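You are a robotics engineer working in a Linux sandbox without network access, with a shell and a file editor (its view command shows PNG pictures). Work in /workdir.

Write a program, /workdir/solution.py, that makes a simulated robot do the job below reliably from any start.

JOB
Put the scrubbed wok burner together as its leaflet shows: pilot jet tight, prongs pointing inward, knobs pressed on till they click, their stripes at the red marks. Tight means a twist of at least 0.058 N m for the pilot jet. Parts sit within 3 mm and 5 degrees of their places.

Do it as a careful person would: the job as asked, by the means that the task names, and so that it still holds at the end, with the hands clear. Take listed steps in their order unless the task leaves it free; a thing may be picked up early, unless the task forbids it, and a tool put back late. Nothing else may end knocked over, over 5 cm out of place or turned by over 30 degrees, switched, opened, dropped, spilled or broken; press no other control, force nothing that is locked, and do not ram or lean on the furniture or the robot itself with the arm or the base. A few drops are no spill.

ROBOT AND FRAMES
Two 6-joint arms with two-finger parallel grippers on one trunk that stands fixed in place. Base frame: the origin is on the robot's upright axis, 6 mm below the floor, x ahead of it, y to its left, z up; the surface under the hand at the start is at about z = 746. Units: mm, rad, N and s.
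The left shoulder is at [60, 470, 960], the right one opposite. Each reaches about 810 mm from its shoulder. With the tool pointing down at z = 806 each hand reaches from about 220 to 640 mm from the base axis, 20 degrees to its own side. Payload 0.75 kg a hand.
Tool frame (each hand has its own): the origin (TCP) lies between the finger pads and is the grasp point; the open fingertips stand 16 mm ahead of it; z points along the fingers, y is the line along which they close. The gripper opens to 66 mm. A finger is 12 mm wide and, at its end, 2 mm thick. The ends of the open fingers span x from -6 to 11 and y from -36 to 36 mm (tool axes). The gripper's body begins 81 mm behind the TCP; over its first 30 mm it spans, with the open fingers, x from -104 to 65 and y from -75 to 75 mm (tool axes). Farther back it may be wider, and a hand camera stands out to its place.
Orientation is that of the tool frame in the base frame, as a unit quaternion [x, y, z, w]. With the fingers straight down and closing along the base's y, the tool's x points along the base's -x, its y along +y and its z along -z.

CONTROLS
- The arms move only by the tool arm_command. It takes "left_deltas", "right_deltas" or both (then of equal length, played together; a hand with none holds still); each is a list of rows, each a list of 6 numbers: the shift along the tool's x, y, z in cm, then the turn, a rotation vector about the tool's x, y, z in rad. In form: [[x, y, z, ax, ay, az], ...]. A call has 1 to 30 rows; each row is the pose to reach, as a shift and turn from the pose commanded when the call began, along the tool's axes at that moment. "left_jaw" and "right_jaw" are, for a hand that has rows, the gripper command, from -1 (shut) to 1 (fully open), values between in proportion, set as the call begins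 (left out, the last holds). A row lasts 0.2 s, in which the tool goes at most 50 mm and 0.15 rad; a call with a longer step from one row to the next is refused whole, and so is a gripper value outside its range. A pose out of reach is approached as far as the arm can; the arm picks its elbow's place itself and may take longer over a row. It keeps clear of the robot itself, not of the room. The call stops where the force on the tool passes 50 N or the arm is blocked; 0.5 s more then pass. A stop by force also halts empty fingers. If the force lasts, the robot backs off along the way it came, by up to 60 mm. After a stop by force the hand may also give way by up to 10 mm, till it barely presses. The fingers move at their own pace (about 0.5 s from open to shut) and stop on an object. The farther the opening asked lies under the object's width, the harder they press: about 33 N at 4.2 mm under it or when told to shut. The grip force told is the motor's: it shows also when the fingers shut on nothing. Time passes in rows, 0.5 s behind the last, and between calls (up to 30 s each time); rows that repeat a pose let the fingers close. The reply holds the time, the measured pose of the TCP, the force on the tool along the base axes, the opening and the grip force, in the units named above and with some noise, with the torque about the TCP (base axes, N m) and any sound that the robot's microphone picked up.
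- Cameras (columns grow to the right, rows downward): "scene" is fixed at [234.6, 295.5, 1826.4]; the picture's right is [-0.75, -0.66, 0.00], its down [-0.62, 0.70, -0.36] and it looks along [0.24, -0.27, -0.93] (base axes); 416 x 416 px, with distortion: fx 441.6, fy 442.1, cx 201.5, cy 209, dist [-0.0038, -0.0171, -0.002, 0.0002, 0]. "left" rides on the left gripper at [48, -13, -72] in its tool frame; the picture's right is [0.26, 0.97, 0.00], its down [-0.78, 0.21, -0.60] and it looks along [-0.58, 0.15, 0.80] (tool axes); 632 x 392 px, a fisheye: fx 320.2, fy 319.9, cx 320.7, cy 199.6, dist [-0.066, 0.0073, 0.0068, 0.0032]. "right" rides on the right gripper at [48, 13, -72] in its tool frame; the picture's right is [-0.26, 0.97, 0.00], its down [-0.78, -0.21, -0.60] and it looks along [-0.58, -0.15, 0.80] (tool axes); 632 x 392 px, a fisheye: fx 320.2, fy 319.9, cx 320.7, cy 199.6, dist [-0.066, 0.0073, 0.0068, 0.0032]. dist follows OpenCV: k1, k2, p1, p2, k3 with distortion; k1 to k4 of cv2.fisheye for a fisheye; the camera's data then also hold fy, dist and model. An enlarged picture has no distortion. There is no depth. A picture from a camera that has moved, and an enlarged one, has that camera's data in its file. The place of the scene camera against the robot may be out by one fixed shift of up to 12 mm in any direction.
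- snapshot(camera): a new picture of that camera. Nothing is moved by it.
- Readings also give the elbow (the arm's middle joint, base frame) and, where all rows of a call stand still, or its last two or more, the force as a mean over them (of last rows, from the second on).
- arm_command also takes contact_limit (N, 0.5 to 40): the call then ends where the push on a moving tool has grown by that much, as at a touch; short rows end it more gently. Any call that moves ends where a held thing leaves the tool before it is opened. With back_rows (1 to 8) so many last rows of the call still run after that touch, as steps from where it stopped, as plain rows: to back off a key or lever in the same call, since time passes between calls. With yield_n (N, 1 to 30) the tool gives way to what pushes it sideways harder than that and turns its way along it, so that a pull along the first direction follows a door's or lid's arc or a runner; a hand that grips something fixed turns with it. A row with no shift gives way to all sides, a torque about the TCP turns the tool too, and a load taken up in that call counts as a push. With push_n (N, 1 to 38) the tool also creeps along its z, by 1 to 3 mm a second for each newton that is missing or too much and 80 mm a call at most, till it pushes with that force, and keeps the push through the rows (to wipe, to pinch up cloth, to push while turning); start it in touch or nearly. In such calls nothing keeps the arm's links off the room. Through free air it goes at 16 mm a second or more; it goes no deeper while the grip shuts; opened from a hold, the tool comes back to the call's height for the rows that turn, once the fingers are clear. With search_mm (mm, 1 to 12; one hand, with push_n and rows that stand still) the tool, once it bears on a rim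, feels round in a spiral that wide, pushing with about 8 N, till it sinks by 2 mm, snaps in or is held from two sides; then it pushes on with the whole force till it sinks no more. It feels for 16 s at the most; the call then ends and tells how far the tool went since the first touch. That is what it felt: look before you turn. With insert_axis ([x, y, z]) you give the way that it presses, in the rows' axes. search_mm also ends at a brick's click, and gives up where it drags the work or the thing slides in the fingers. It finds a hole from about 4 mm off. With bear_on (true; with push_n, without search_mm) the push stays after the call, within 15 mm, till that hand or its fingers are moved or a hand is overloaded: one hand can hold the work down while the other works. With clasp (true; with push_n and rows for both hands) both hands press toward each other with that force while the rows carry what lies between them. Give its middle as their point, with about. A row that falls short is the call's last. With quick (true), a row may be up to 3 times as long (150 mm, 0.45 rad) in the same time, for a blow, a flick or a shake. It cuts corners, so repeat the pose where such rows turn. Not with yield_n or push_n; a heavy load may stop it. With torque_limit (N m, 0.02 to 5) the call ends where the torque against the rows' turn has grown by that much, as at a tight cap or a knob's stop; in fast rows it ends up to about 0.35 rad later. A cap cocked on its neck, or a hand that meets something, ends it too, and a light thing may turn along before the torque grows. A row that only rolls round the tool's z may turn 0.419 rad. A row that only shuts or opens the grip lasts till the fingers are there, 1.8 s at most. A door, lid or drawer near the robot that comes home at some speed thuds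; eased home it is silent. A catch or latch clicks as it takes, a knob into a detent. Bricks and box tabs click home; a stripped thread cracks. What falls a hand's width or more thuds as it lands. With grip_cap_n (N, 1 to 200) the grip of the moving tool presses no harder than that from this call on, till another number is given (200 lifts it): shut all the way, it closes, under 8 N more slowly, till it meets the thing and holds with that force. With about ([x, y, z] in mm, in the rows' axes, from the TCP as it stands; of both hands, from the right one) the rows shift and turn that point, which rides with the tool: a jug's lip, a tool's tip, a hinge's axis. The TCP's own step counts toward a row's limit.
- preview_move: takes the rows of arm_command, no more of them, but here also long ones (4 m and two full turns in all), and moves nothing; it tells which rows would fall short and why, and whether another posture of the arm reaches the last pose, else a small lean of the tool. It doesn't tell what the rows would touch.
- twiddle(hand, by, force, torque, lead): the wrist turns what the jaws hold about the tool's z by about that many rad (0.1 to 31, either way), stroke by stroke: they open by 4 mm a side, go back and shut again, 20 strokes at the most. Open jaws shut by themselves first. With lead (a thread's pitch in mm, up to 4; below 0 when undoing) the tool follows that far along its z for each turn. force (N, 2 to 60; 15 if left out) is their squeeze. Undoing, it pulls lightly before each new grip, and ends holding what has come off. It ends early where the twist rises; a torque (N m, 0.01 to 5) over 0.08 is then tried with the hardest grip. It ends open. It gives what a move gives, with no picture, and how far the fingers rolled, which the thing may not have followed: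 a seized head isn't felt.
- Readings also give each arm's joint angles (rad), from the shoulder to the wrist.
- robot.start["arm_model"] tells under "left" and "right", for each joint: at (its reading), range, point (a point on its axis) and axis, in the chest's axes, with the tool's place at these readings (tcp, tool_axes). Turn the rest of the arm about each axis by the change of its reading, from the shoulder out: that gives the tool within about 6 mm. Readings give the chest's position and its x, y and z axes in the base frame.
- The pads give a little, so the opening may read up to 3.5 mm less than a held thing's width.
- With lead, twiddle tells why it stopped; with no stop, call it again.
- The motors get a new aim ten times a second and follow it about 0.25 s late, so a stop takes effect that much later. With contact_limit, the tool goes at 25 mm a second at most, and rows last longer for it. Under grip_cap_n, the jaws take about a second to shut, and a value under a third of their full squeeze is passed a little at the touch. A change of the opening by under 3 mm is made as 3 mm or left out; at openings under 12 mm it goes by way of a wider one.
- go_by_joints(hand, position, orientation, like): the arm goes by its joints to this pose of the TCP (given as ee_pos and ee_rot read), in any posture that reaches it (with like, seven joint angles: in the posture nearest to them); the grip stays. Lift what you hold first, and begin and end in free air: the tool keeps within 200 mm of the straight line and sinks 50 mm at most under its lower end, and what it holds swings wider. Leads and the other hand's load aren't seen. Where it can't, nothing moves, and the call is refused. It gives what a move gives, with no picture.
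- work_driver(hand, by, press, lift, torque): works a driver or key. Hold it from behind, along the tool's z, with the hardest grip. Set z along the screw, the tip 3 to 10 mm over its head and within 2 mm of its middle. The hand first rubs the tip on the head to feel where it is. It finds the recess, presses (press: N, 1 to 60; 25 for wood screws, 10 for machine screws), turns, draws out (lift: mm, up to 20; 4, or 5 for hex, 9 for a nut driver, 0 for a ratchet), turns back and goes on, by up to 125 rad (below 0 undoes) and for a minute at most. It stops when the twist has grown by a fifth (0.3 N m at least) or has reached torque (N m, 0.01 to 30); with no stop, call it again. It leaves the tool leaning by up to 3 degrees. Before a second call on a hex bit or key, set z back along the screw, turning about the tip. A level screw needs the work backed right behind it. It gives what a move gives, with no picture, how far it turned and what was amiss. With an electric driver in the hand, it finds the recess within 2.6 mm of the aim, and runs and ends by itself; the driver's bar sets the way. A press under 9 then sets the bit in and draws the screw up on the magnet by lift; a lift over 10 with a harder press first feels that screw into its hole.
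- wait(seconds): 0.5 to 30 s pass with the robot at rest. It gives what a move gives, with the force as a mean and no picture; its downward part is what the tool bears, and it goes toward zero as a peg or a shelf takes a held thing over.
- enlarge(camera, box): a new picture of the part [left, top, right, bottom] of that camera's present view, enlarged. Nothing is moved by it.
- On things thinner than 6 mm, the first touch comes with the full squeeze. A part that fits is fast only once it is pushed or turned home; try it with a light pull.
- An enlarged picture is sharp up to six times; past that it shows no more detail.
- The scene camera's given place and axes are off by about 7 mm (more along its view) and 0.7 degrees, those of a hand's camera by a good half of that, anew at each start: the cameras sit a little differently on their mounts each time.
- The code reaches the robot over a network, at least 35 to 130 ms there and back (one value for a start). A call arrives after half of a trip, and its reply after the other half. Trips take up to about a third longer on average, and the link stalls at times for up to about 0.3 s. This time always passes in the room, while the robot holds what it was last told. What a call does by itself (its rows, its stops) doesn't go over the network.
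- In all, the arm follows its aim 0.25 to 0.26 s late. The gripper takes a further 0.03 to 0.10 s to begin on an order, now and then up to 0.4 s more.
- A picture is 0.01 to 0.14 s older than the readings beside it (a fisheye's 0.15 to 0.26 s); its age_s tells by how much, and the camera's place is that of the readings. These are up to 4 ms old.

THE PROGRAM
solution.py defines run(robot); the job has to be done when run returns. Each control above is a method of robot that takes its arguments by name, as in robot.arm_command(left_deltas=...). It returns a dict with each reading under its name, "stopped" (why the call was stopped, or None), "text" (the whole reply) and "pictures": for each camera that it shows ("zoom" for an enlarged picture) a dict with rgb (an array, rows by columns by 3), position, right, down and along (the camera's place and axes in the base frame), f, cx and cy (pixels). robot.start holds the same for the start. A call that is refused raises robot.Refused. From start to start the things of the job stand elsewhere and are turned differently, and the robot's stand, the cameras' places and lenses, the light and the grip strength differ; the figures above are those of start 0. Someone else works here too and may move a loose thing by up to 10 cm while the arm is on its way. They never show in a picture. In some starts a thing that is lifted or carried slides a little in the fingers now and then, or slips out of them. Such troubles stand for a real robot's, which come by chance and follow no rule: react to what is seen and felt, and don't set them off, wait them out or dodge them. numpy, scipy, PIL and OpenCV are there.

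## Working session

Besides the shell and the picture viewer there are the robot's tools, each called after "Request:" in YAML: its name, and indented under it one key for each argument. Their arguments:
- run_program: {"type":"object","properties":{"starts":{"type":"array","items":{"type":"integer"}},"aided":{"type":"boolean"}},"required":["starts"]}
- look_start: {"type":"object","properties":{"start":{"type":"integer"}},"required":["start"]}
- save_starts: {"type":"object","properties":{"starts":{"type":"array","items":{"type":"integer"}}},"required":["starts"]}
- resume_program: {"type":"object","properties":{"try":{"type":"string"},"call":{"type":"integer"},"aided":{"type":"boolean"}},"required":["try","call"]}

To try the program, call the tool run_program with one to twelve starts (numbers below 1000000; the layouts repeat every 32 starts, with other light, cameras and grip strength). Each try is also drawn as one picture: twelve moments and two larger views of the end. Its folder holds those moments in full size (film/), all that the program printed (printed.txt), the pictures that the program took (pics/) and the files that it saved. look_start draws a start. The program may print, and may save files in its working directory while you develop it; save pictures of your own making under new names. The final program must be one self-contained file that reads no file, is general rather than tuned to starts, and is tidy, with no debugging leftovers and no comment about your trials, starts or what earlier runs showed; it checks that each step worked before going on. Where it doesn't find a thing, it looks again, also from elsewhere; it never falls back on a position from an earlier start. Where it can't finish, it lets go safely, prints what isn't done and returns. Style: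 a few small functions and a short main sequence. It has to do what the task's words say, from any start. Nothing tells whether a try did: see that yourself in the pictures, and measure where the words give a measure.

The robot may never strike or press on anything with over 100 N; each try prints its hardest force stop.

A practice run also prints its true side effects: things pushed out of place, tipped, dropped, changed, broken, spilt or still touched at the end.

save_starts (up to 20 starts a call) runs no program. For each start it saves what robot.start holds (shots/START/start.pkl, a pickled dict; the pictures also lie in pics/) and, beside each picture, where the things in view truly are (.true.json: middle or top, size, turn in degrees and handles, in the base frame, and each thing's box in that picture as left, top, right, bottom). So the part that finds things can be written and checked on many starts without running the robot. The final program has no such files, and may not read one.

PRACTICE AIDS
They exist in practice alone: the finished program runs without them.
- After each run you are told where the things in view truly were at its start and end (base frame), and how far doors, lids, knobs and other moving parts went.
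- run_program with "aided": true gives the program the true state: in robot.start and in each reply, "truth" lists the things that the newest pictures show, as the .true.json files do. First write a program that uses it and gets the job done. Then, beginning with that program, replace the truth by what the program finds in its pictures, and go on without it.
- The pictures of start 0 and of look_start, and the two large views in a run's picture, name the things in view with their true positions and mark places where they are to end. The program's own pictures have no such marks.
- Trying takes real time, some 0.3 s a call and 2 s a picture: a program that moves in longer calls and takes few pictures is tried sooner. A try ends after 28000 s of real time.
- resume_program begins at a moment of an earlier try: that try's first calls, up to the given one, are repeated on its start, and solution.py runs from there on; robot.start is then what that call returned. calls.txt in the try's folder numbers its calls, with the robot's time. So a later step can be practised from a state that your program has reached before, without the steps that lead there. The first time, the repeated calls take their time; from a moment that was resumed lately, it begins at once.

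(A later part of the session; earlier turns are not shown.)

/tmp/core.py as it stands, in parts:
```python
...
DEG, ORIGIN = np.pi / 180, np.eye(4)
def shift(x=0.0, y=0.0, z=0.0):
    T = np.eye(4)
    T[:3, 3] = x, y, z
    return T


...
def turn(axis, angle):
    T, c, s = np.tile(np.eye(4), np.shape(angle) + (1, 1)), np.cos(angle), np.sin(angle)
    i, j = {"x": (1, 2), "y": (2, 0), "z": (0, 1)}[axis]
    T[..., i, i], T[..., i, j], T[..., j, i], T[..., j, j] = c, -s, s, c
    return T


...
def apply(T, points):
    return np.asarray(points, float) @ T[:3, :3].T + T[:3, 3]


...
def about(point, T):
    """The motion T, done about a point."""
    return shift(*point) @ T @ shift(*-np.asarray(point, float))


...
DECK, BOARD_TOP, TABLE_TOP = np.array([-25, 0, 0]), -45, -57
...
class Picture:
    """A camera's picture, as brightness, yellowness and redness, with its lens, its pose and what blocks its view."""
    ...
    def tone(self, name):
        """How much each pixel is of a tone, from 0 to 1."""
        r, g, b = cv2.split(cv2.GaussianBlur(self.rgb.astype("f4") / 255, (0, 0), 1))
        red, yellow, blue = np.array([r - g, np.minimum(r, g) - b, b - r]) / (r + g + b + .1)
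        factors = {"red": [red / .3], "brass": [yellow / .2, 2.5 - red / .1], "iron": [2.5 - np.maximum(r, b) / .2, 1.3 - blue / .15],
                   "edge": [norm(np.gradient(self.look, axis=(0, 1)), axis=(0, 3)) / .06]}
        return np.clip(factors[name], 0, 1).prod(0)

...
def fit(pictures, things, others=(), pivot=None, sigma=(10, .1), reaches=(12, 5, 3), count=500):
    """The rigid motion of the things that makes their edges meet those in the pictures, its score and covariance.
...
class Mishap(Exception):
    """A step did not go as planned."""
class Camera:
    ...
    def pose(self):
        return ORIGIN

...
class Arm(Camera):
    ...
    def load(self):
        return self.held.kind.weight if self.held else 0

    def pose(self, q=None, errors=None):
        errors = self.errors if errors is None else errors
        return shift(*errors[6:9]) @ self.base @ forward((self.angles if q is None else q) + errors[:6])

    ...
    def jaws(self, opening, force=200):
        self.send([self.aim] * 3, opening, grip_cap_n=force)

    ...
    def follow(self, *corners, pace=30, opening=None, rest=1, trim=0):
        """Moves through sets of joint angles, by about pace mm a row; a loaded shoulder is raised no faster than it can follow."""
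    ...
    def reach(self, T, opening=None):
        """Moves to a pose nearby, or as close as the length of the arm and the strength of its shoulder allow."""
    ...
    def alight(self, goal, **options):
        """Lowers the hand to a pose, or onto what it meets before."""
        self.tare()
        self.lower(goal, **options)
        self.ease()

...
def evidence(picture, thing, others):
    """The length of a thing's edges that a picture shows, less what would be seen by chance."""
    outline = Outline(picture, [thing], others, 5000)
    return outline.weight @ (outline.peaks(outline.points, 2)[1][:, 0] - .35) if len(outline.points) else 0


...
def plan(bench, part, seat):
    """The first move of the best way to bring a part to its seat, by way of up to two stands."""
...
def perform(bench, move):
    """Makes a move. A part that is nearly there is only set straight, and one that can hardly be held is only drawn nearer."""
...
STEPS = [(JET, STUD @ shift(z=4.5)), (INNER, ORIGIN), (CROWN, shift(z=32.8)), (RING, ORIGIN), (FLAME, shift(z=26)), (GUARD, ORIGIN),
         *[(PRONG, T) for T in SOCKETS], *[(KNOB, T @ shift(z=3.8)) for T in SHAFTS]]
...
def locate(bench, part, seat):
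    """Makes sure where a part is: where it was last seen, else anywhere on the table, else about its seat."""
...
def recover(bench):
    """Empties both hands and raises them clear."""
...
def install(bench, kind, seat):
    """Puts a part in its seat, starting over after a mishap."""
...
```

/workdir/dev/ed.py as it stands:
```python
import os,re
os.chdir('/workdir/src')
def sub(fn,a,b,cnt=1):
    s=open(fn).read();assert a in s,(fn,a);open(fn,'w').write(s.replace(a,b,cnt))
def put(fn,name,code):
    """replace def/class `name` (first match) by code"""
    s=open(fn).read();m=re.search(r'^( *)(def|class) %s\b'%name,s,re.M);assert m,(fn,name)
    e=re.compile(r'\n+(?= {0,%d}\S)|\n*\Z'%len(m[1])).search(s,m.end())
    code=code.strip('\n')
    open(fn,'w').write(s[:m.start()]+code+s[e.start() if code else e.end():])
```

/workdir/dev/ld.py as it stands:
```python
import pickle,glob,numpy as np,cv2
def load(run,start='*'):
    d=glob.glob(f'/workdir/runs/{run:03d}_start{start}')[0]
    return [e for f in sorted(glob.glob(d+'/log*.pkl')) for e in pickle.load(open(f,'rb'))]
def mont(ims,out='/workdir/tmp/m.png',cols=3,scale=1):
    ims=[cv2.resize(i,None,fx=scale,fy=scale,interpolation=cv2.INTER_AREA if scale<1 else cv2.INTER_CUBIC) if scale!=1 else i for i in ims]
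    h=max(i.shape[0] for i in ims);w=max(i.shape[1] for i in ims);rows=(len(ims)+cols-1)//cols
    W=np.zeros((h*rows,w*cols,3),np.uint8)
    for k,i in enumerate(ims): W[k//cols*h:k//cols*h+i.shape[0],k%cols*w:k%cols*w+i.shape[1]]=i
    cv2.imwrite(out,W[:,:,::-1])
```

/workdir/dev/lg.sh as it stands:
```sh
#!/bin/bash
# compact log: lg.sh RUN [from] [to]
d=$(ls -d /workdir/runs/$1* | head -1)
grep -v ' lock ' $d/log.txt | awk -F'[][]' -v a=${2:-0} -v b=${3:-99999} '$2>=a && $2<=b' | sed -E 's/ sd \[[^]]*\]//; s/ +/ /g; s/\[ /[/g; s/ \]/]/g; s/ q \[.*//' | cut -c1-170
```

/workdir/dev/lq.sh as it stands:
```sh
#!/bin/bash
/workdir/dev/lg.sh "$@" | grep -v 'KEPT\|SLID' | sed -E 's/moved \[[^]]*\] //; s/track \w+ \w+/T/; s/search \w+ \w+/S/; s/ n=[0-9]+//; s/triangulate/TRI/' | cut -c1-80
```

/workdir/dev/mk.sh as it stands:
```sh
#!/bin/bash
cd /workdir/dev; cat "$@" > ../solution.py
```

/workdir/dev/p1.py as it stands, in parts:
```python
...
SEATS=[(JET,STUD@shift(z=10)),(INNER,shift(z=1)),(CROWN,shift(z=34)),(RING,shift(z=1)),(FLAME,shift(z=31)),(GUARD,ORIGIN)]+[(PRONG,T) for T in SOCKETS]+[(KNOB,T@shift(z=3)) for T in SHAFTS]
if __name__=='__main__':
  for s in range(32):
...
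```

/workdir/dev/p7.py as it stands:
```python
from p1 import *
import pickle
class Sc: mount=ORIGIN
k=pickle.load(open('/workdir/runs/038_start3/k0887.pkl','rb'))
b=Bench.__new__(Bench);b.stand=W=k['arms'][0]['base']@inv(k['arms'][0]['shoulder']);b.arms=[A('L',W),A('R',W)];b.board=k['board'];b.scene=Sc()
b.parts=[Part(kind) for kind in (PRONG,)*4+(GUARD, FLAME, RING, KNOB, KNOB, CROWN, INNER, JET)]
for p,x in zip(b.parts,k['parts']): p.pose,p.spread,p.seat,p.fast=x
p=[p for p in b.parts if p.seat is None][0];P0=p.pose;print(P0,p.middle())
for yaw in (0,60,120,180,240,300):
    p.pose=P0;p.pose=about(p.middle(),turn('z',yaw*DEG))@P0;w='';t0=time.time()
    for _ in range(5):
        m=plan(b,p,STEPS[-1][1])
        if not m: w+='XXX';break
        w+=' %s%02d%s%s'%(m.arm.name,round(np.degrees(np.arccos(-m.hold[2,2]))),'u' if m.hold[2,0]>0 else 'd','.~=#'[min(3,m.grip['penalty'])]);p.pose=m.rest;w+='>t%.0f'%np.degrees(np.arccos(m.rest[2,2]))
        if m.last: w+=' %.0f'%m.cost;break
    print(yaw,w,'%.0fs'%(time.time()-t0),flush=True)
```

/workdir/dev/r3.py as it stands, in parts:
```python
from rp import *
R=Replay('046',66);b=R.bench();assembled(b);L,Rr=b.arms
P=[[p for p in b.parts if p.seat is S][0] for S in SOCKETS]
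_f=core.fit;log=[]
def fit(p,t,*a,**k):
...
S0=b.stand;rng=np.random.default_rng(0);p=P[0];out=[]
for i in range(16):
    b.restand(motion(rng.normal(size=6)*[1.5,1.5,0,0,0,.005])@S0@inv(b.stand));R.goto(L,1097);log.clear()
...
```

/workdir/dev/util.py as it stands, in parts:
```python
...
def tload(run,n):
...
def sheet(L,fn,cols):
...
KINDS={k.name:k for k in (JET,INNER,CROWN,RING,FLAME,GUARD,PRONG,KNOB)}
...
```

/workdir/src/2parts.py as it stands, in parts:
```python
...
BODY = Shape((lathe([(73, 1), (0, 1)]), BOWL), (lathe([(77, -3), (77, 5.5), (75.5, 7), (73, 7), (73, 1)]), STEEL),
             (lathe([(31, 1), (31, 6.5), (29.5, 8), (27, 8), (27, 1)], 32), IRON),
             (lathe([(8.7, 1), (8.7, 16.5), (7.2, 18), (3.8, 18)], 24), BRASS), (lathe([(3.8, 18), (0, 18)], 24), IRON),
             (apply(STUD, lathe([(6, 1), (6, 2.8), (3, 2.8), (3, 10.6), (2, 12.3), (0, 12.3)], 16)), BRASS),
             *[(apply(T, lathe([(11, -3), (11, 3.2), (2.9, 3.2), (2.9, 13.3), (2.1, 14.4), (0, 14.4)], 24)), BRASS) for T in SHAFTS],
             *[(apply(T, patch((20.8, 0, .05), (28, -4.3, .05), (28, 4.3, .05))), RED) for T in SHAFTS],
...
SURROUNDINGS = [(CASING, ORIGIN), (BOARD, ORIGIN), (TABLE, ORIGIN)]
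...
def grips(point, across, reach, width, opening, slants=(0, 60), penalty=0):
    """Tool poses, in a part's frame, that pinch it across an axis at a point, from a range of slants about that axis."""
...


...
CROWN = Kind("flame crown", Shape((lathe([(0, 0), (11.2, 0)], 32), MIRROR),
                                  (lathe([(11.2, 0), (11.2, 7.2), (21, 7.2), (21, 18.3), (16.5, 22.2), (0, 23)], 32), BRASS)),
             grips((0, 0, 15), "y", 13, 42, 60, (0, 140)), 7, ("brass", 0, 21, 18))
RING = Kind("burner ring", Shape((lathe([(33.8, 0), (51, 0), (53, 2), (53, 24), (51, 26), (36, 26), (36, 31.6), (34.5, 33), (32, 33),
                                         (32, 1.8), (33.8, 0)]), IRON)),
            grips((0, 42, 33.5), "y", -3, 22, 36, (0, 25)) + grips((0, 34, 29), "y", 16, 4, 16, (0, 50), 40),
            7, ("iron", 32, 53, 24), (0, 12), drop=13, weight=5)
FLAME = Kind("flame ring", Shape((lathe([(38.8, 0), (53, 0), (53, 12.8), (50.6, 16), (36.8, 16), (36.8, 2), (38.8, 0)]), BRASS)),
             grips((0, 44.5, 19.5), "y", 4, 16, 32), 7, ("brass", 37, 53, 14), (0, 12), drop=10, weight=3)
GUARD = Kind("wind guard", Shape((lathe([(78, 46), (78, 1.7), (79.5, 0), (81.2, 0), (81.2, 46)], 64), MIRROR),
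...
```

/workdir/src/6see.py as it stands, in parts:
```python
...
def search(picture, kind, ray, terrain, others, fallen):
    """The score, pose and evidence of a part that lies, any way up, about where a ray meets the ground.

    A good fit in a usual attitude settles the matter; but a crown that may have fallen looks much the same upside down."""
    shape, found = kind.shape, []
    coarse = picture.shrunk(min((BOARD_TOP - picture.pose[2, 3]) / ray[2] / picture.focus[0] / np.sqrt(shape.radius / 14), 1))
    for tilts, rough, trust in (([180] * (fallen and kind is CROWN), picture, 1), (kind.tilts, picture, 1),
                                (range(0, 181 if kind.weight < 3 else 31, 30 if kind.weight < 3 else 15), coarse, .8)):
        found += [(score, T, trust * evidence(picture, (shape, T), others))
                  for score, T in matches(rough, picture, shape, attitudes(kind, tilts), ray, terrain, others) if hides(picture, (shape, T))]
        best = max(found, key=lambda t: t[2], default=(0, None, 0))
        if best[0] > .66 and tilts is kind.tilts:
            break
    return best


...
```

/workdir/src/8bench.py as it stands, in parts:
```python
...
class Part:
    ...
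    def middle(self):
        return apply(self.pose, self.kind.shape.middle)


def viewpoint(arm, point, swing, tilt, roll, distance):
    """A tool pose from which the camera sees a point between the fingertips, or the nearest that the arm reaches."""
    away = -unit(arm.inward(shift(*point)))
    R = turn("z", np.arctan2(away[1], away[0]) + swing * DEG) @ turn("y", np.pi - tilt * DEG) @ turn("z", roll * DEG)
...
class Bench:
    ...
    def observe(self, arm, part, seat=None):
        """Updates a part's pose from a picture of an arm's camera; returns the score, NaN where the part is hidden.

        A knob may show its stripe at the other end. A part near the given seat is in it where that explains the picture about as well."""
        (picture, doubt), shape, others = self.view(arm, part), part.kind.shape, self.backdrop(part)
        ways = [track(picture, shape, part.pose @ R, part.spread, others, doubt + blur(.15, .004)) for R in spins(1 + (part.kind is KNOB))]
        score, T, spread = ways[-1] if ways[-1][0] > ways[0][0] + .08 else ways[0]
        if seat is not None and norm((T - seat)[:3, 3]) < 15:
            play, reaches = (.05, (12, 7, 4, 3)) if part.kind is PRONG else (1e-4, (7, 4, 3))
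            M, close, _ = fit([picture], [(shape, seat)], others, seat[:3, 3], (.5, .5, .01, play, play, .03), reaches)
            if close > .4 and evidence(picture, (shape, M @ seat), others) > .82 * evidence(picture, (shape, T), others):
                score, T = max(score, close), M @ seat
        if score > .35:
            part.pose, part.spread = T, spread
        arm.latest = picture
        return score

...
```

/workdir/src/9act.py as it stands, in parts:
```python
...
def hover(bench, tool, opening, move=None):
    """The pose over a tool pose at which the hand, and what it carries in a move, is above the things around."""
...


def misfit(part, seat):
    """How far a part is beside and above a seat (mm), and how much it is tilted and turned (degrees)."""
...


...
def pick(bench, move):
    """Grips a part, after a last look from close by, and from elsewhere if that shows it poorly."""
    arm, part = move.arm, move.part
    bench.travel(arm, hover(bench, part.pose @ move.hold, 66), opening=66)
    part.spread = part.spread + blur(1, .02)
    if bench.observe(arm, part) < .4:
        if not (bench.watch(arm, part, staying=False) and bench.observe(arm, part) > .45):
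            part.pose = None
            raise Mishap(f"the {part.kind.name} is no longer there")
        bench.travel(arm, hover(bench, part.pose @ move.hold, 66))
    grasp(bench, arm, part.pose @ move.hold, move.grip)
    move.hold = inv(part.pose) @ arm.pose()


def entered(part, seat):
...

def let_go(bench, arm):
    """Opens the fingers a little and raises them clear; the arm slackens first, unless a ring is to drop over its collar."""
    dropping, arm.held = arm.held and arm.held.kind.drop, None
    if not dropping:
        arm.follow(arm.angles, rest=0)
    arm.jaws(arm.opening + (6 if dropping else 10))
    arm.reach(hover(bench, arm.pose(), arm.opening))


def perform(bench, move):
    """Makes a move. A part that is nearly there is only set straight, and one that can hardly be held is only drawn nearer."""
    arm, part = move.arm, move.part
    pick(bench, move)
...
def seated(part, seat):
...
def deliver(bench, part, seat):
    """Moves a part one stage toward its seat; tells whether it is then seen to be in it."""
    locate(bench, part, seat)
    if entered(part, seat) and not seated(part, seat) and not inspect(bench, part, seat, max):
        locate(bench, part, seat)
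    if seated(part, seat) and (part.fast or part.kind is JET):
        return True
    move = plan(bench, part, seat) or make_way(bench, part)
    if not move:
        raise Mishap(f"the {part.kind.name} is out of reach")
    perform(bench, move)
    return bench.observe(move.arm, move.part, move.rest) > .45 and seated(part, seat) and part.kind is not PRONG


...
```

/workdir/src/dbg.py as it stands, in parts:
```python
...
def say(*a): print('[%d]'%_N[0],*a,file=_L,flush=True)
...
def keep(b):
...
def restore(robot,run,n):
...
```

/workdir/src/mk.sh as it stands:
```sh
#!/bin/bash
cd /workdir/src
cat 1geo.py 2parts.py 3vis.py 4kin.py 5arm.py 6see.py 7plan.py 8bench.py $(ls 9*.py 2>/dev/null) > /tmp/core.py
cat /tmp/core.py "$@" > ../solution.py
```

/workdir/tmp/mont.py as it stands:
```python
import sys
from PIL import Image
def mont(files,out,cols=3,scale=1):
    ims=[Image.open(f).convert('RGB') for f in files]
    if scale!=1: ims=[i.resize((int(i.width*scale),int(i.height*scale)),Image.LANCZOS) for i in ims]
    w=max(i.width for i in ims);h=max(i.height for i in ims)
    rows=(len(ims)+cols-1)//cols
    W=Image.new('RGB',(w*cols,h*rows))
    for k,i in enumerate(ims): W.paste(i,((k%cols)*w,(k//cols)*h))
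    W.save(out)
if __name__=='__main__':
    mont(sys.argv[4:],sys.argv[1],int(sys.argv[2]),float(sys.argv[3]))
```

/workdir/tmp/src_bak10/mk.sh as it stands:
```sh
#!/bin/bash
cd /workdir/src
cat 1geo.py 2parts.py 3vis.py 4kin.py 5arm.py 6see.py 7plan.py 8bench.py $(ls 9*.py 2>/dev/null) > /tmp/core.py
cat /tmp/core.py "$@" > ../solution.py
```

```bash
cd /workdir/dev && python - <<'E'
from ed import *
sub('8bench.py',"        if seat is not None and norm((T - seat)[:3, 3]) < 15:","        if seat is not None and norm(apply(T - seat, shape.middle)) < 25:")
sub('8bench.py',"            if close > .4 and evidence(picture, (shape, M @ seat), others) > .82 * evidence(picture, (shape, T), others):",
"            if close > .4 and (close > score or evidence(picture, (shape, M @ seat), others) > .82 * evidence(picture, (shape, T), others)):")
sub('9act.py',"    if entered(part, seat) and not seated(part, seat) and not inspect","    if norm(misfit(part, seat)[:2]) < 15 and not seated(part, seat) and not inspect")
E
../src/mk.sh; sed -i 's/range(16)/range(10)/' r3.py; OMP_NUM_THREADS=1 python r3.py | cut -c1-34 | tr '\n' ';'; echo; cd ..; for d in runs/03[5-9]* runs/04[0-5]*; do n=$(grep -c "left the tool" $d/log.txt 2>/dev/null); [ "${n:-0}" -gt 0 ] && echo -n "$(basename $d | sed s/start//):$(awk '/STEP/{s=$3 $4} /left the tool/{printf "%s,",s}' $d/log.txt) "; done; echo; dev/lq.sh 045_start45 395 520 | head -50
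```

```text
0.67 [0.27 0.   0.39 0.42] ['0.58 ;0.68 [0.31 0.24 1.04 0.31] ['0.58 ;0.68 [0.32 0.13 0.69 0.32] ['0.58 ;0.68 [ 0.44 -0.08  0.65  1.88] ['0;0.67 [0.29 0.   0.65 0.29] ['0.55 ;0.68 [ 0.86 -0.21  0.67  0.57] ['0;0.68 [0.31 0.   0.58 0.34] ['0.56 ;0.68 [ 0.48 -0.05  0.43  0.96] ['0;0.68 [1.09 0.08 0.4  0.56] ['0.58 ;0.66 [0.31 0.   0.42 0.48] ['0.59 ;
036_9:flamering, 037_9:wokprong, 038_10:wokprong, 038_7:innerburner, 039_9:pilotjet,pilotjet,pilotjet, 041_23:flamecrown, 041_30:innerburner, 043_39:burnerring, 043_61:wokprong, 045_43:pilotjet, 045_45:burnerring, 045_48:flamecrown,wokprong, 
[396] T 0.78 at [90.3 -357.9 -46.] t0.4 truth[-1.3 -0.1 1.5] t0
[396] seated False [368.6 -46.4 0.1 0.]
[399] T 0.76 at [91. -357.8 -46.2] t0.3 truth[-2. -0.3 1.7] t0
[399] seated False [369.2 -46.2 0.3 0.]
[399] pick burner ring right slant 15 up w 22 op 65.6 cost 4.2 stand [-260. -0. 
[402] T 0.70 at [90.2 -357.3 -46.8] t0.7 truth[-1.4 -0.6 2.3] t0
[410] lower False F 1.8/0.5 [-0.7 0.4 -0.8] [0.1 0.1 0.3]
[412] jaws 0 21.1 32.9
[412] carry burner ring right slant 15 up w 22 op 21.1 cost 4.2 stand [-260. -0.
[422] T 0.72 at [10.1 -408.9 -11.8] t2.8 truth[-1.3 -0.6 1.4] t3
[426] T 0.64 at [-259.7 0. -23.2] t0.2 truth[-0. 0.7 0.7] t0
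[434] lower True F 0.8/-3.3 [-0.3 1.4 9.5] [0.6 -0.1 -0.3]
[436] jaws 26.8 26.9 0.1
[438] T 0.62 at [-260.1 1.1 -57.1] t0.5 truth[-0.5 1.7 0.6] t0
[438] seated False [260.4 -57. 0. 0.]
[443] T 0.64 at [-259.3 0.8 -57.3] t0.3 truth[-1.3 1.8 0.8] t0
[443] S 0.63 [-259.3 0.3 -57.8] t0 truth[-1.3 2.3 1.3] t0
[443] rethink False
[443] seated False [259.3 -57.3 0.3 0.]
[443] pick burner ring left slant 25 up w 22 op 65.6 cost 1.2 last [0. 0. -0.] t
[446] T 0.58 at [-259.6 1.3 -58.3] t0.9 truth[-0.8 1.4 1.8] t0
[454] lower False F 1.4/0.8 [0.4 -0.9 0.7] [-0.3 -0.1 -0.2]
[456] jaws 0 22.4 33.0
[456] carry burner ring left slant 25 up w 22 op 22.4 cost 1.2 last [0. 0. -0.] 
[460] T 0.68 at [-264.3 23. -32.7] t12.3 truth[-0.7 2.5 1.6] t13
[461] !! stopped in row 29 (left hand): the held thing left the tool; the comman
[462] MISHAP the left arm was stopped
[463] jaws 6.0 6.1 0.1
[466] jaws 75.9 65.9 0.1
[472] T 0.15 at [-120. -42.3 82.8] t9.5 truth[-169.6 1.2 -139.1] t180
[472] S none
[472] rethink False
[474] S 0.40 [-290.1 -39.1 -53.] t5 truth[-1.8 1.5 -3.5] t180
[475] S 0.27 [-309.6 -40.7 68.9] t35 truth[26.9 6.7 -122.4] t180
[476] S 0.26 [-310.3 -61. 71.8] t38 truth[29.4 20.7 -124.8] t180
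[477] S 0.21 [-95.8 101.5 48.3] t15 truth[-191. -141. -104.2] t180
[478] S 0.18 [-330.5 26.8 -26.2] t36 truth[49. -68.1 -27.1] t180
[479] S 0.18 [-324.3 -4.7 -28.4] t34 truth[39.5 -27.3 -25.4] t180
[489] S 0.05 [-183.7 131.2 -21.6] t28 truth[-99.9 -172.3 -33.] t180
[490] S 0.47 [-26.9 -268.1 -28.4] t1 truth[-264. 229.5 -28.1] t180
[491] S 0.18 [208.2 -257.7 -30.7] t31 truth[-507.6 218.2 -23.4] t180
[492] S 0.13 [205.6 -290.3 -29.4] t35 truth[-505.6 249.6 -24.2] t180
[493] S 0.11 [-217.1 7.3 11.5] t42 truth[-82.8 -52.7 -63.6] t180
[494] S none
[497] T 0.29 at [-4.5 0.4 -12.4] t8.1 truth[-287.2 -41.3 -44.] t180
[499] S 0.46 [-290. -70.4 -41.3] t19 truth[3.8 34.2 -14.3] t180
[500] S 0.30 [-263.7 -25.8 -48.6] t8 truth[-28.3 -15.1 -7.7] t180
[501] S none
[502] S none
[503] S 0.34 [-43. 43. 48.1] t14 truth[-247.8 -77.9 -104.2] t180
```

```bash
cd /workdir && cat src/x14.py; ls runs/045_start45/k*; sed -n 459,465p runs/045_start45/calls.txt; cat dev/p6.py
```

```text
def main(robot):
    b=restore(robot,'043_start36',903)
    kind,seat=STEPS[-2];p=[p for p in b.parts if p.kind is KNOB and p.seat is not None][0];p.seat=None
    for _ in range(2):
        inspect(b,p,seat);seated(p,seat);inspect(b,p,seat,max);seated(p,seat)
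        if not _: m=plan(b,p,seat);perform(b,m)
    for p in b.parts[:4]:
        for c in (min,max): inspect(b,p,p.seat,c);seated(p,p.seat)
runs/045_start45/k0063.pkl
runs/045_start45/k0277.pkl
runs/045_start45/k0334.pkl
runs/045_start45/k0375.pkl
runs/045_start45/k0462.pkl
runs/045_start45/k0718.pkl
runs/045_start45/k0828.pkl
runs/045_start45/k0926.pkl
runs/045_start45/k1024.pkl
runs/045_start45/k1122.pkl
runs/045_start45/k1156.pkl
459 701.6 s arm_command
460 701.6 s snapshot
461 708.9 s arm_command
462 709.6 s go_by_joints
463 711.0 s arm_command
464 712.2 s arm_command
465 712.9 s arm_command
# fallen parts: plan chains from random poses
from p1 import *
class Sc: mount=ORIGIN
rng=np.random.default_rng(int(sys.argv[1]))
for it in range(int(sys.argv[2])):
    s=int(rng.integers(32));n=int(rng.choice([1,1,2,2,6,7,9,10]));W,P=layout(s);b=Bench.__new__(Bench);b.arms=[A('L',W),A('R',W)];b.stand=W;b.board=ORIGIN;b.parts=[Part(k,T) for k,T in P];b.scene=Sc()
    for a in b.arms: a.shoulder=inv(W)@a.base;a.held=None
    for kind,seat in STEPS[:n]:
        p=[p for p in b.parts if p.kind is kind and p.seat is None][0];p.pose=p.seat=seat
    b.restand(shift(*-pulls(b).sum(0)))
    kind,seat=STEPS[n];p=[p for p in b.parts if p.kind is kind and p.seat is None][0]
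    tilt={PRONG:[90,-90],INNER:[82,180],CROWN:[30,180,180],KNOB:[125,30]}[kind];tilt=rng.choice(tilt)
    R=turn('z',rng.uniform(0,6.28))@turn('x',tilt*DEG);xy=[rng.uniform(-80,40),rng.uniform(160,250)] if kind is PRONG else [rng.uniform(-260,-220),rng.uniform(-150,0)]
    p.pose=b.terrain(p).landing(kind.shape,R,np.r_[xy,500],np.array([0,0,-1.]));w='';t0=time.time()
    for _ in range(5):
        m=plan(b,p,seat)
        if not m: w+='XXX';break
        w+=' %s%02d%s%s'%(m.arm.name,round(np.degrees(np.arccos(-m.hold[2,2]))),'u' if m.hold[2,0]>0 else 'd','.~=#'[min(3,m.grip['penalty'])]);p.pose=m.rest
        if m.last: w+='%.0f'%m.cost;break
    print(s,n,kind.name,tilt,np.round(xy),w,'%.0fs'%(time.time()-t0),flush=True)
```

```bash
cd /workdir/dev && python - <<'E'
from ed import *
sub('2parts.py','''            grips((0, 42, 33.5), "y", -3, 22, 36, (0, 25)) + grips((0, 34, 29), "y", 16, 4, 16, (0, 50), 40),
            7,''','''            grips((0, 42, 33.5), "y", -3, 22, 36, (0, 25)) + grips((0, 42.5, 1.5), "y", 2, 21, 36, (150, 180))
            + grips((0, 34, 29), "y", 16, 4, 16, (0, 50), 40), 7,''')
sub('2parts.py','''             grips((0, 44.5, 19.5), "y", 4, 16, 32), 7,''','''             grips((0, 44.5, 19.5), "y", 4, 16, 32) + grips((0, 44.5, -2), "y", 4, 16, 32, (140, 180)),
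             7,''')
sub('6see.py','''but a crown that may have fallen looks much the same upside down.''','''but a crown or ring that may have fallen looks much the same upside down.''')
sub('6see.py','''(([180] * (fallen and kind is CROWN), picture, 1), (kind.tilts, picture, 1),
                                (range(0, 181 if kind.weight < 3 else 31, 30 if kind.weight < 3 else 15), coarse, .8)):''',
'''(([180] * overturned, picture, 1), (kind.tilts, picture, 1), (odd, coarse, .8)):''')
sub('6see.py','''    shape, found = kind.shape, []
''','''    shape, found, overturned = kind.shape, [], fallen and kind in (CROWN, RING, FLAME)
    odd = range(0, 181, 30) if kind.weight < 3 else [0, 15, 30] + [90, 150, 165] * overturned
''')
put('9act.py','grasp','''
def grasp(bench, arm, tool, grip, setback=0):
    """Lowers the open hand to a pose, or behind it and then on along the fingers, and shuts it."""
    start = tool @ shift(z=-setback)
    arm.reach(hover(bench, start, grip["opening"]), grip["opening"])
    arm.alight(start)
    for allowance in (1, 2):
        if (arm.pose() - start)[2, 3] < -2.2:
            arm.reach(shift(z=10) @ start)
            arm.alight(shift(z=allowance) @ start)
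    if (arm.pose() - start)[2, 3] > 6:
        raise Mishap("the fingers met something")
    if setback:
        arm.reach(tool)
    arm.jaws(0)
    if abs(arm.opening - grip["width"]) > 8 or arm.opening < .5:
        raise Mishap("the grip missed")
''')
sub('9act.py','grasp(bench, arm, part.pose @ move.hold, move.grip)','grasp(bench, arm, part.pose @ move.hold, move.grip, part.setback())')
put('9act.py','let_go','''
def let_go(bench, arm):
    """Opens the fingers a little and raises them clear; the arm slackens first, unless a ring is to drop over its collar."""
    part, arm.held = arm.held, None
    dropping = part and part.kind.drop
    if not dropping:
        arm.follow(arm.angles, rest=0)
    arm.jaws(arm.opening + (6 if dropping else 10))
    if part and part.setback():
        arm.reach(arm.pose() @ shift(z=-part.setback()), arm.opening + 8)
    arm.reach(hover(bench, arm.pose(), arm.opening))
''')
sub('8bench.py','''        return apply(self.pose, self.kind.shape.middle)
''','''        return apply(self.pose, self.kind.shape.middle)

    def setback(self):
        """How far the fingers must slide in and out: they cannot pass down through a ring that stands on its edge."""
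        return 26 * (self.kind.drop > 0 and abs(self.pose[2, 2]) < .5)
''')
E
../src/mk.sh; sed -e 's/\[1,1,2,2,6,7,9,10\]/[3,3,4]/; s/KNOB:\[125,30\]/RING:[180],FLAME:[180]/; s/rng.uniform(-260,-220),rng.uniform(-150,0)/rng.uniform(-310,-240),rng.uniform(-250,100)/' p6.py > p7.py; (OMP_NUM_THREADS=1 python p7.py 1 7 & OMP_NUM_THREADS=1 python p7.py 2 7; wait)
cat > r6.py <<'E'
from util import *
import os
for kind in (RING,FLAME):
  R=[]
  for D in sorted(glob.glob('/workdir/runs/045*')):
    run=os.path.basename(D)
    for l in open(D+'/log.txt'):
        m=re.match(r'\[(\d+)\] +track %s (\S+) .* at \[(.*?)\] .*truth\[(.*)\] t(\d+)'%kind.name,l)
        if not m or float(m[3].split()[2])>-40 or norm(np.array(m[4].split(),float))>10: continue
        p,d=tload(run+'/',int(m[1]));T=d['result'][1];sh=kind.shape
        if min(d['op'])<60: continue
        others=[(BODY,ORIGIN),*SURROUNDINGS]+[(KINDS[n].shape,P) for n,P in d['others']];r=[]
        for F in (ORIGIN,about(sh.middle,turn('y',np.pi))):
            M,s,_=fit([p],[(sh,T@F)],others,sigma=(3,3,1,.15,.15,.15),reaches=(12,9,5,3),count=200);r+=[s,evidence(p,(sh,M@T@F),others)]
        R.append(r+[int(m[5])])
  R=np.array(R);u=R[:,4]<90
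  print(kind.name,len(R),'upright: ratio pct',np.percentile(R[u,3]/R[u,1],[0,50,90,100]),'scores',R[u].mean(0),'flipped',R[~u])
E
OMP_NUM_THREADS=1 python r6.py
```

```text
burner ring 29 upright: ratio pct [-0.13  0.34  0.57  0.71] scores [  0.73 219.49   0.42  73.05   0.  ] flipped [[  0.47 121.45   0.66 195.42 180.  ]
 [  0.59 131.34   0.62 149.02 180.  ]]
flame ring 17 upright: ratio pct [0.37 0.47 0.55 0.58] scores [  0.82 334.91   0.57 157.75   1.41] flipped []Traceback (most recent call last):
  File "/workdir/dev/p7.py", line 10, in <module>
    b.restand(shift(*-pulls(b).sum(0)))
    ~~~~~~~~~^^^^^^^^^^^^^^^^^^^^^^^^^^
  File "/tmp/core.py", line 1160, in restand
    for picture in self.earlier[:len(self.LOOKOUTS)]:
                   ^^^^^^^^^^^^
AttributeError: 'Bench' object has no attribute 'earlier'
Traceback (most recent call last):
  File "/workdir/dev/p7.py", line 10, in <module>
    b.restand(shift(*-pulls(b).sum(0)))
    ~~~~~~~~~^^^^^^^^^^^^^^^^^^^^^^^^^^
  File "/tmp/core.py", line 1160, in restand
    for picture in self.earlier[:len(self.LOOKOUTS)]:
                   ^^^^^^^^^^^^
AttributeError: 'Bench' object has no attribute 'earlier'
```

```bash
cd /workdir/dev && sed -i 's/b.scene=Sc()/b.scene=Sc();b.earlier=[]/' p6.py p7.py; (OMP_NUM_THREADS=1 python p7.py 1 7 & OMP_NUM_THREADS=1 python p7.py 2 7; wait)
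```

```text
Traceback (most recent call last):
  File "/workdir/dev/p7.py", line 16, in <module>
    m=plan(b,p,seat)
  File "/tmp/core.py", line 963, in plan
    moves, detour = [Move(arms, part, seat, seat, taking, seating, 0)], Move.DETOUR * (2 if kind is PRONG else 1)
                     ~~~~^^^^^^^^^^^^^^^^^^^^^^^^^^^^^^^^^^^^^^^^^^^^
  File "/tmp/core.py", line 934, in __init__
    allowance = {PRONG: turn("y", self.BOW), KNOB: turn("z", -self.TWIST * self.arm.side)}.get(part.kind, ORIGIN)
                                                                           ^^^^^^^^^^^^^
AttributeError: 'A' object has no attribute 'side'
Traceback (most recent call last):
  File "/workdir/dev/p7.py", line 16, in <module>
    m=plan(b,p,seat)
  File "/tmp/core.py", line 963, in plan
    moves, detour = [Move(arms, part, seat, seat, taking, seating, 0)], Move.DETOUR * (2 if kind is PRONG else 1)
                     ~~~~^^^^^^^^^^^^^^^^^^^^^^^^^^^^^^^^^^^^^^^^^^^^
  File "/tmp/core.py", line 934, in __init__
    allowance = {PRONG: turn("y", self.BOW), KNOB: turn("z", -self.TWIST * self.arm.side)}.get(part.kind, ORIGIN)
                                                                           ^^^^^^^^^^^^^
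AttributeError: 'A' object has no attribute 'side'
```

```bash
cd /workdir/dev && sed -i 's/a.held=None$/a.held=None;a.side=1 if a.name=="L" else -1/' p6.py p7.py; (OMP_NUM_THREADS=1 python p7.py 1 7 & OMP_NUM_THREADS=1 python p7.py 2 7; wait) 2>&1 | tail -20
```

```text
26 3 burner ring 180 [-253. -218.]  R150u. L25u.5 3s
15 3 burner ring 180 [-300.   82.]  R150u. L25u.6 3s
10 3 burner ring 180 [-297. -231.]  R150d. L25u.5 3s
7 3 burner ring 180 [-252. -107.]  R150u. L25u.6 3s
20 3 burner ring 180 [-257.  -62.]  R150d. L25u.6 2s
17 3 burner ring 180 [-271. -197.]  L150d. L25u.5 3s
23 3 burner ring 180 [-280.  -28.]  R150u. L25u.5 2s
26 3 burner ring 180 [-289.  -91.]  R150u. L25u.5 3s
31 3 burner ring 180 [-296. -158.]  R150u. R25u.6 4s
29 4 flame ring 180 [-283. -184.]  R140u. L55u.5 6s
10 3 burner ring 180 [-248.   21.]  R150d. L25u.5 3s
0 4 flame ring 180 [-276.   93.]  L140u. L50u.4 6s
31 3 burner ring 180 [-277.   -7.]  L150u. R25u.5 2s
23 4 flame ring 180 [-272. -153.]  R140u. L40d.4 3s
```

```bash
cd /workdir && cat > src/x15.py <<'E'
def main(robot):
    b=restore(robot,'045_start45',462)
    recover(b);say('STEP ring');install(b,*STEPS[3]);keep(b)
    p=[p for p in b.parts if p.kind is FLAME][0];over=shift(-260,-80,TABLE_TOP+16)@turn('y',np.pi);say('STEP turn flame over')
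    for _ in range(3):
        p.fallen=True;locate(b,p,STEPS[4][1])
        if p.pose[2,2]<-.9: break
        m=plan(b,p,over);m.last=False;perform(b,m)
    keep(b);say('STEP flame');p.pose=None;install(b,*STEPS[4]);keep(b)
E
src/mk.sh dbg.py x15.py
```

```text
(no output)
```

Request:
resume_program:
  try: "045_start45"
  call: 462
  aided: true

```text
start 45: the program ran to its end; ended at 1437 s after 435 calls; force stops 0; side effects: none; picture: runs/048_start45/film.png
truly, at the start (base frame, mm): inner burner middle [563.0, -151.0, 776.0], turned 80.0 degrees; flame crown middle [685.0, -154.0, 768.0], turned 46.0 degrees; burner ring middle [743.0, -306.0, 773.0], turned 99.0 degrees; flame ring middle [581.0, -264.0, 764.0], turned -87.0 degrees; wind guard middle [632.0, 301.0, 779.0], turned 106.0 degrees; wok prong middle [467.0, 356.0, 797.0], turned -87.0 degrees; wok prong middle [470.0, 304.0, 797.0], turned -87.0 degrees; wok prong middle [472.0, 252.0, 797.0], turned -87.0 degrees; wok prong middle [475.0, 200.0, 797.0], turned -87.0 degrees; pilot jet middle [394.0, -176.0, 751.0], turned 8.0 degrees; gas knob middle [478.0, -214.0, 771.0], turned -87.0 degrees; gas knob middle [403.0, -322.0, 758.0], turned 174.0 degrees; wok burner body middle [594.0, 27.0, 788.0], turned -87.0 degrees; burner board middle [601.0, 27.0, 757.0], turned -87.0 degrees
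truly, at the end (base frame, mm): inner burner middle [584.0, 17.0, 821.0], turned 24.0 degrees; flame crown middle [585.0, 17.0, 845.0], turned 85.0 degrees; burner ring middle [296.0, -37.0, 761.0], turned 178.0 degrees; flame ring middle [580.0, -264.0, 764.0], turned -87.0 degrees; wind guard middle [631.0, 301.0, 779.0], turned 106.0 degrees; wok prong middle [469.0, 304.0, 797.0], turned -87.0 degrees; wok prong middle [472.0, 252.0, 797.0], turned -87.0 degrees; wok prong middle [474.0, 200.0, 797.0], turned -87.0 degrees; pilot jet middle [520.0, 14.0, 824.0], turned 137.0 degrees; gas knob middle [477.0, -214.0, 771.0], turned -87.0 degrees; gas knob middle [403.0, -322.0, 758.0], turned 174.0 degrees; wok burner body middle [567.0, 16.0, 788.0], turned -87.0 degrees; burner board middle [601.0, 27.0, 757.0], turned -87.0 degrees; wok burner leaflet middle [875.0, 41.0, 877.0], turned -87.0 degrees; staff t-shirt middle [523.0, 557.0, 788.0], its own corners (two of the hem, then the upper outer ends) [[430.0, 543.0, 749.0], [533.0, 576.0, 746.0], [450.0, 423.0, 756.0], [451.0, 613.0, 745.0]], the middle of its top edge [636.0, 530.0, 749.0], 12% lying open
CUT
real 2187 s
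```

```bash
cd /workdir; dev/lq.sh 048_start45 460 900 | grep -v "jaws 75\|seated False" | head -70; sed -n 1,3p runs/048_start45/calls.txt
```

```text
[463] jaws 6.0 6.1 0.0
[467] STEP ring
[472] T 0.15 at [-119.6 -42.2 83.3] t9.6 truth[-170.1 1.1 -139.5] t180
[472] S none
[472] rethink False
[474] S 0.58 [-288.8 -40. -23.2] t179 truth[-2.3 1.4 -0.3] t180
[475] S 0.30 [-128. 126.8 65.9] t92 truth[-179.4 -165.7 -105.4] t180
[476] S 0.26 [-321.7 -78.6 90.5] t147 truth[24.1 33.9 -116.6] t180
[477] S 0.25 [-324.5 -56.3 89.6] t147 truth[26.6 11.8 -115.8] t180
[478] S 0.27 [-312.9 -24.4 -4.9] t137 truth[13.8 -6.6 -23.1] t180
[479] S 0.30 [-72.7 192.8 43.5] t26 truth[-217.1 -238.8 -98.3] t180
[489] S 0.50 [-27.3 -268.3 -28.3] t1 truth[-263.8 229.5 -28.2] t180
[490] S 0.62 [208.6 -194.6 1.2] t79 truth[-494.4 171.2 -44.2] t180
[493] T 0.17 at [214.8 -188. 7.4] t80.0 truth[-500.2 164.5 -50.2] t180
[493] S 0.20 [219. -184.1 -7.4] t150 truth[-504. 139.6 -18.3] t180
[493] rethink False
[495] S 0.16 [313. -285.4 -9.] t152 truth[-596.2 245.8 -16.5] t180
[496] S 0.35 [-7.9 -328.3 7.5] t172 truth[-284.9 288.1 -31.1] t180
[499] T 0.37 at [11.3 6.2 -13.6] t11.6 truth[-298.9 -45. -42.5] t180
[499] S 0.25 [-34. 10.9 13.1] t15 truth[-256. -45.5 -69.1] t180
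[499] rethink False
[501] S 0.28 [-217.3 4.9 -7.6] t152 truth[-79.1 -49. -17.8] t180
[502] S 0.37 [-45.2 48. 49.1] t14 truth[-245.3 -82.6 -105.1] t180
[503] S 0.52 [-318.7 -72.4 -15.8] t168 truth[24.3 33.4 -8.] t180
[504] S none
[505] S 0.05 [186.9 -344.7 -31.2] t30 truth[-478.1 314.2 -23.1] t180
[506] S none
[516] S 0.49 [-27.3 -268.3 -28.4] t1 truth[-263.9 229.6 -28.1] t180
[517] S 0.63 [208.7 -194.6 1.1] t79 truth[-494.5 171.2 -44.2] t180
[520] T 0.17 at [212.9 -191.5 10.4] t79.4 truth[-496. 167. -53.5] t180
[520] S 0.20 [216.9 -184.9 -6.7] t152 truth[-502.1 140.7 -18.8] t180
[520] rethink False
[522] S 0.16 [280.1 -290.1 -32.] t32 truth[-579.6 249.9 -22.] t180
[523] S 0.17 [78.2 -174.2 13.] t16 truth[-367.6 131.3 -68.9] t180
[526] T 0.29 at [-4.4 0.3 -12.3] t8.2 truth[-287.3 -41.3 -44.1] t180
[528] S 0.30 [-262.4 -25.8 -47.1] t12 truth[-28.3 -16.2 -9.1] t180
[529] S 0.48 [-304.2 -81.8 -44.4] t15 truth[17.6 43.8 -11.5] t180
[530] S 0.26 [83.5 -678.5 -19.4] t169 truth[-374.3 636.5 -4.4] t180
[531] S 0.38 [-38.3 5.8 26.3] t30 truth[-259.3 -39.8 -80.6] t180
[532] S 0.26 [83.2 -675.5 -19.] t168 truth[-373.9 633.4 -4.9] t180
[533] S 0.27 [60.6 -504. -46.] t13 truth[-353.1 468.6 -10.1] t180
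[533] MISHAP the burner ring is not to be found
[549] S 0.44 [-30.9 -263.2 5.4] t178 truth[-260.3 224.9 -29.] t180
[550] S 0.63 [208.7 -194.6 1.2] t79 truth[-494.4 171.2 -44.2] t180
[553] T 0.16 at [214.1 -188.5 7.5] t79.8 truth[-499.5 165. -50.5] t180
[553] S 0.21 [221.5 -180.7 -2.7] t90 truth[-507.8 126.1 -37.3] t180
[553] rethink False
[555] S 0.15 [291.3 -282.5 -34.6] t28 truth[-589.9 243. -19.9] t180
[556] S 0.38 [-9.6 -325.2 3.5] t175 truth[-281.3 285.2 -27.] t180
[559] T 0.37 at [11.1 6.9 -13.] t11.2 truth[-298.7 -45.8 -43.2] t180
[559] S none
[559] rethink False
[561] S 0.27 [-280. -36.8 -53.2] t9 truth[-8.5 -2.3 -3.2] t180
[562] S 0.40 [-272.6 -37.8 -32.6] t27 truth[-12.4 3.7 -22.1] t180
[563] S 0.35 [-44.4 48. 49.5] t15 truth[-246.2 -82.6 -105.5] t180
[564] S 0.26 [82. -668.6 -19.7] t167 truth[-372.6 626.2 -4.2] t180
[565] S 0.33 [81. -664.4 -19.1] t166 truth[-371.9 621.7 -4.8] t180
[566] S 0.29 [55.5 -518.9 -17.6] t168 truth[-345.2 476.8 -6.3] t180
[576] S 0.49 [-27.2 -268.4 -28.7] t1 truth[-264. 229.7 -27.8] t180
[577] S 0.62 [208.7 -194.6 1.2] t79 truth[-494.4 171.2 -44.2] t180
[580] T 0.16 at [213.2 -190.7 7.4] t77.2 truth[-498.6 167.1 -51.] t180
[580] S 0.20 [217.9 -183.9 -7.1] t151 truth[-502.9 139.7 -18.5] t180
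[580] rethink False
[582] S 0.19 [284.8 -278.5 -29.8] t34 truth[-584.4 242.5 -23.9] t180
[583] S 0.21 [-126.6 -215.1 21.5] t30 truth[-163.7 168.3 -75.9] t180
[586] T 0.30 at [-4.3 1.9 -11.4] t8.0 truth[-287.4 -42.7 -44.9] t180
[588] S 0.31 [-260.6 -27. -46.7] t12 truth[-29.9 -15.3 -9.4] t180
[589] S 0.56 [-323.6 -85. -16.4] t168 truth[30.2 48.8 -7.5] t180
[590] S 0.52 [-23. -173.8 -23.1] t4 truth[-267.9 136.2 -33.3] t180
[591] S 0.50 [81.1 -665.7 -17.6] t167 truth[-372. 623.4 -6.3] t180
1 1.6 s go_by_joints
2 4.9 s arm_command
3 6.3 s go_by_joints
```

```bash
cd /workdir && ls runs/045_start45/pics/*.png | sed 's/.*\///; s/.png//' | sort -n | awk -F_ '($1<16)||($1>485 && $1<535)' | tr '\n' ' '; ls runs/045_start45/film; python tmp/mont.py tmp/m.png 4 0.5 runs/048_start45/o0474.jpg runs/048_start45/o0490.jpg runs/048_start45/o0503.jpg runs/048_start45/o0561.jpg
```

```text
000_left 000_right 000_scene 006_zoom 007_zoom 009_zoom 010_zoom 011_zoom 012_zoom 013_zoom 014_zoom 015_zoom 490_zoom 493_left 508_left 521_zoom 522_right 523_zoom 524_zoom 525_zoom 526_zoom 527_zoom 528_zoom 533_zoom 534_zoom 00_0s.png
01_58s.png
02_101s.png
03_165s.png
04_260s.png
05_405s.png
06_557s.png
07_767s.png
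08_950s.png
09_1170s.png
10_1369s.png
11_1613s.png
```

View /workdir/tmp/m.png

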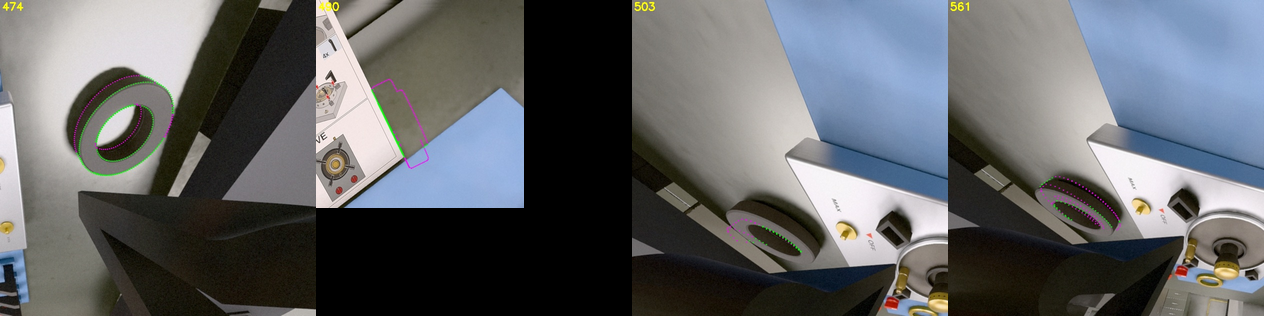

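```bash
cd /workdir/dev && cat > r7.py <<'E'
from util import *
k=pickle.load(open('/workdir/runs/045_start45/k0462.pkl','rb'))
def P(n,run='045_start45'):
    f='/workdir/runs/%s/pics/%03d_zoom'%(run,n);return Picture(dict(json.load(open(f+'.json')),rgb=cv2.imread(f+'.png')[...,::-1].copy()),k['scene'])
if __name__=='__main__':
    a=P(535);b=P(13)
    sheet([b.rgb,a.rgb,np.repeat((a.tone('iron')*255).astype('u1')[...,None],3,2)],'/workdir/tmp/m.png',3)
E
python r7.py
```

```text
(no output)
```

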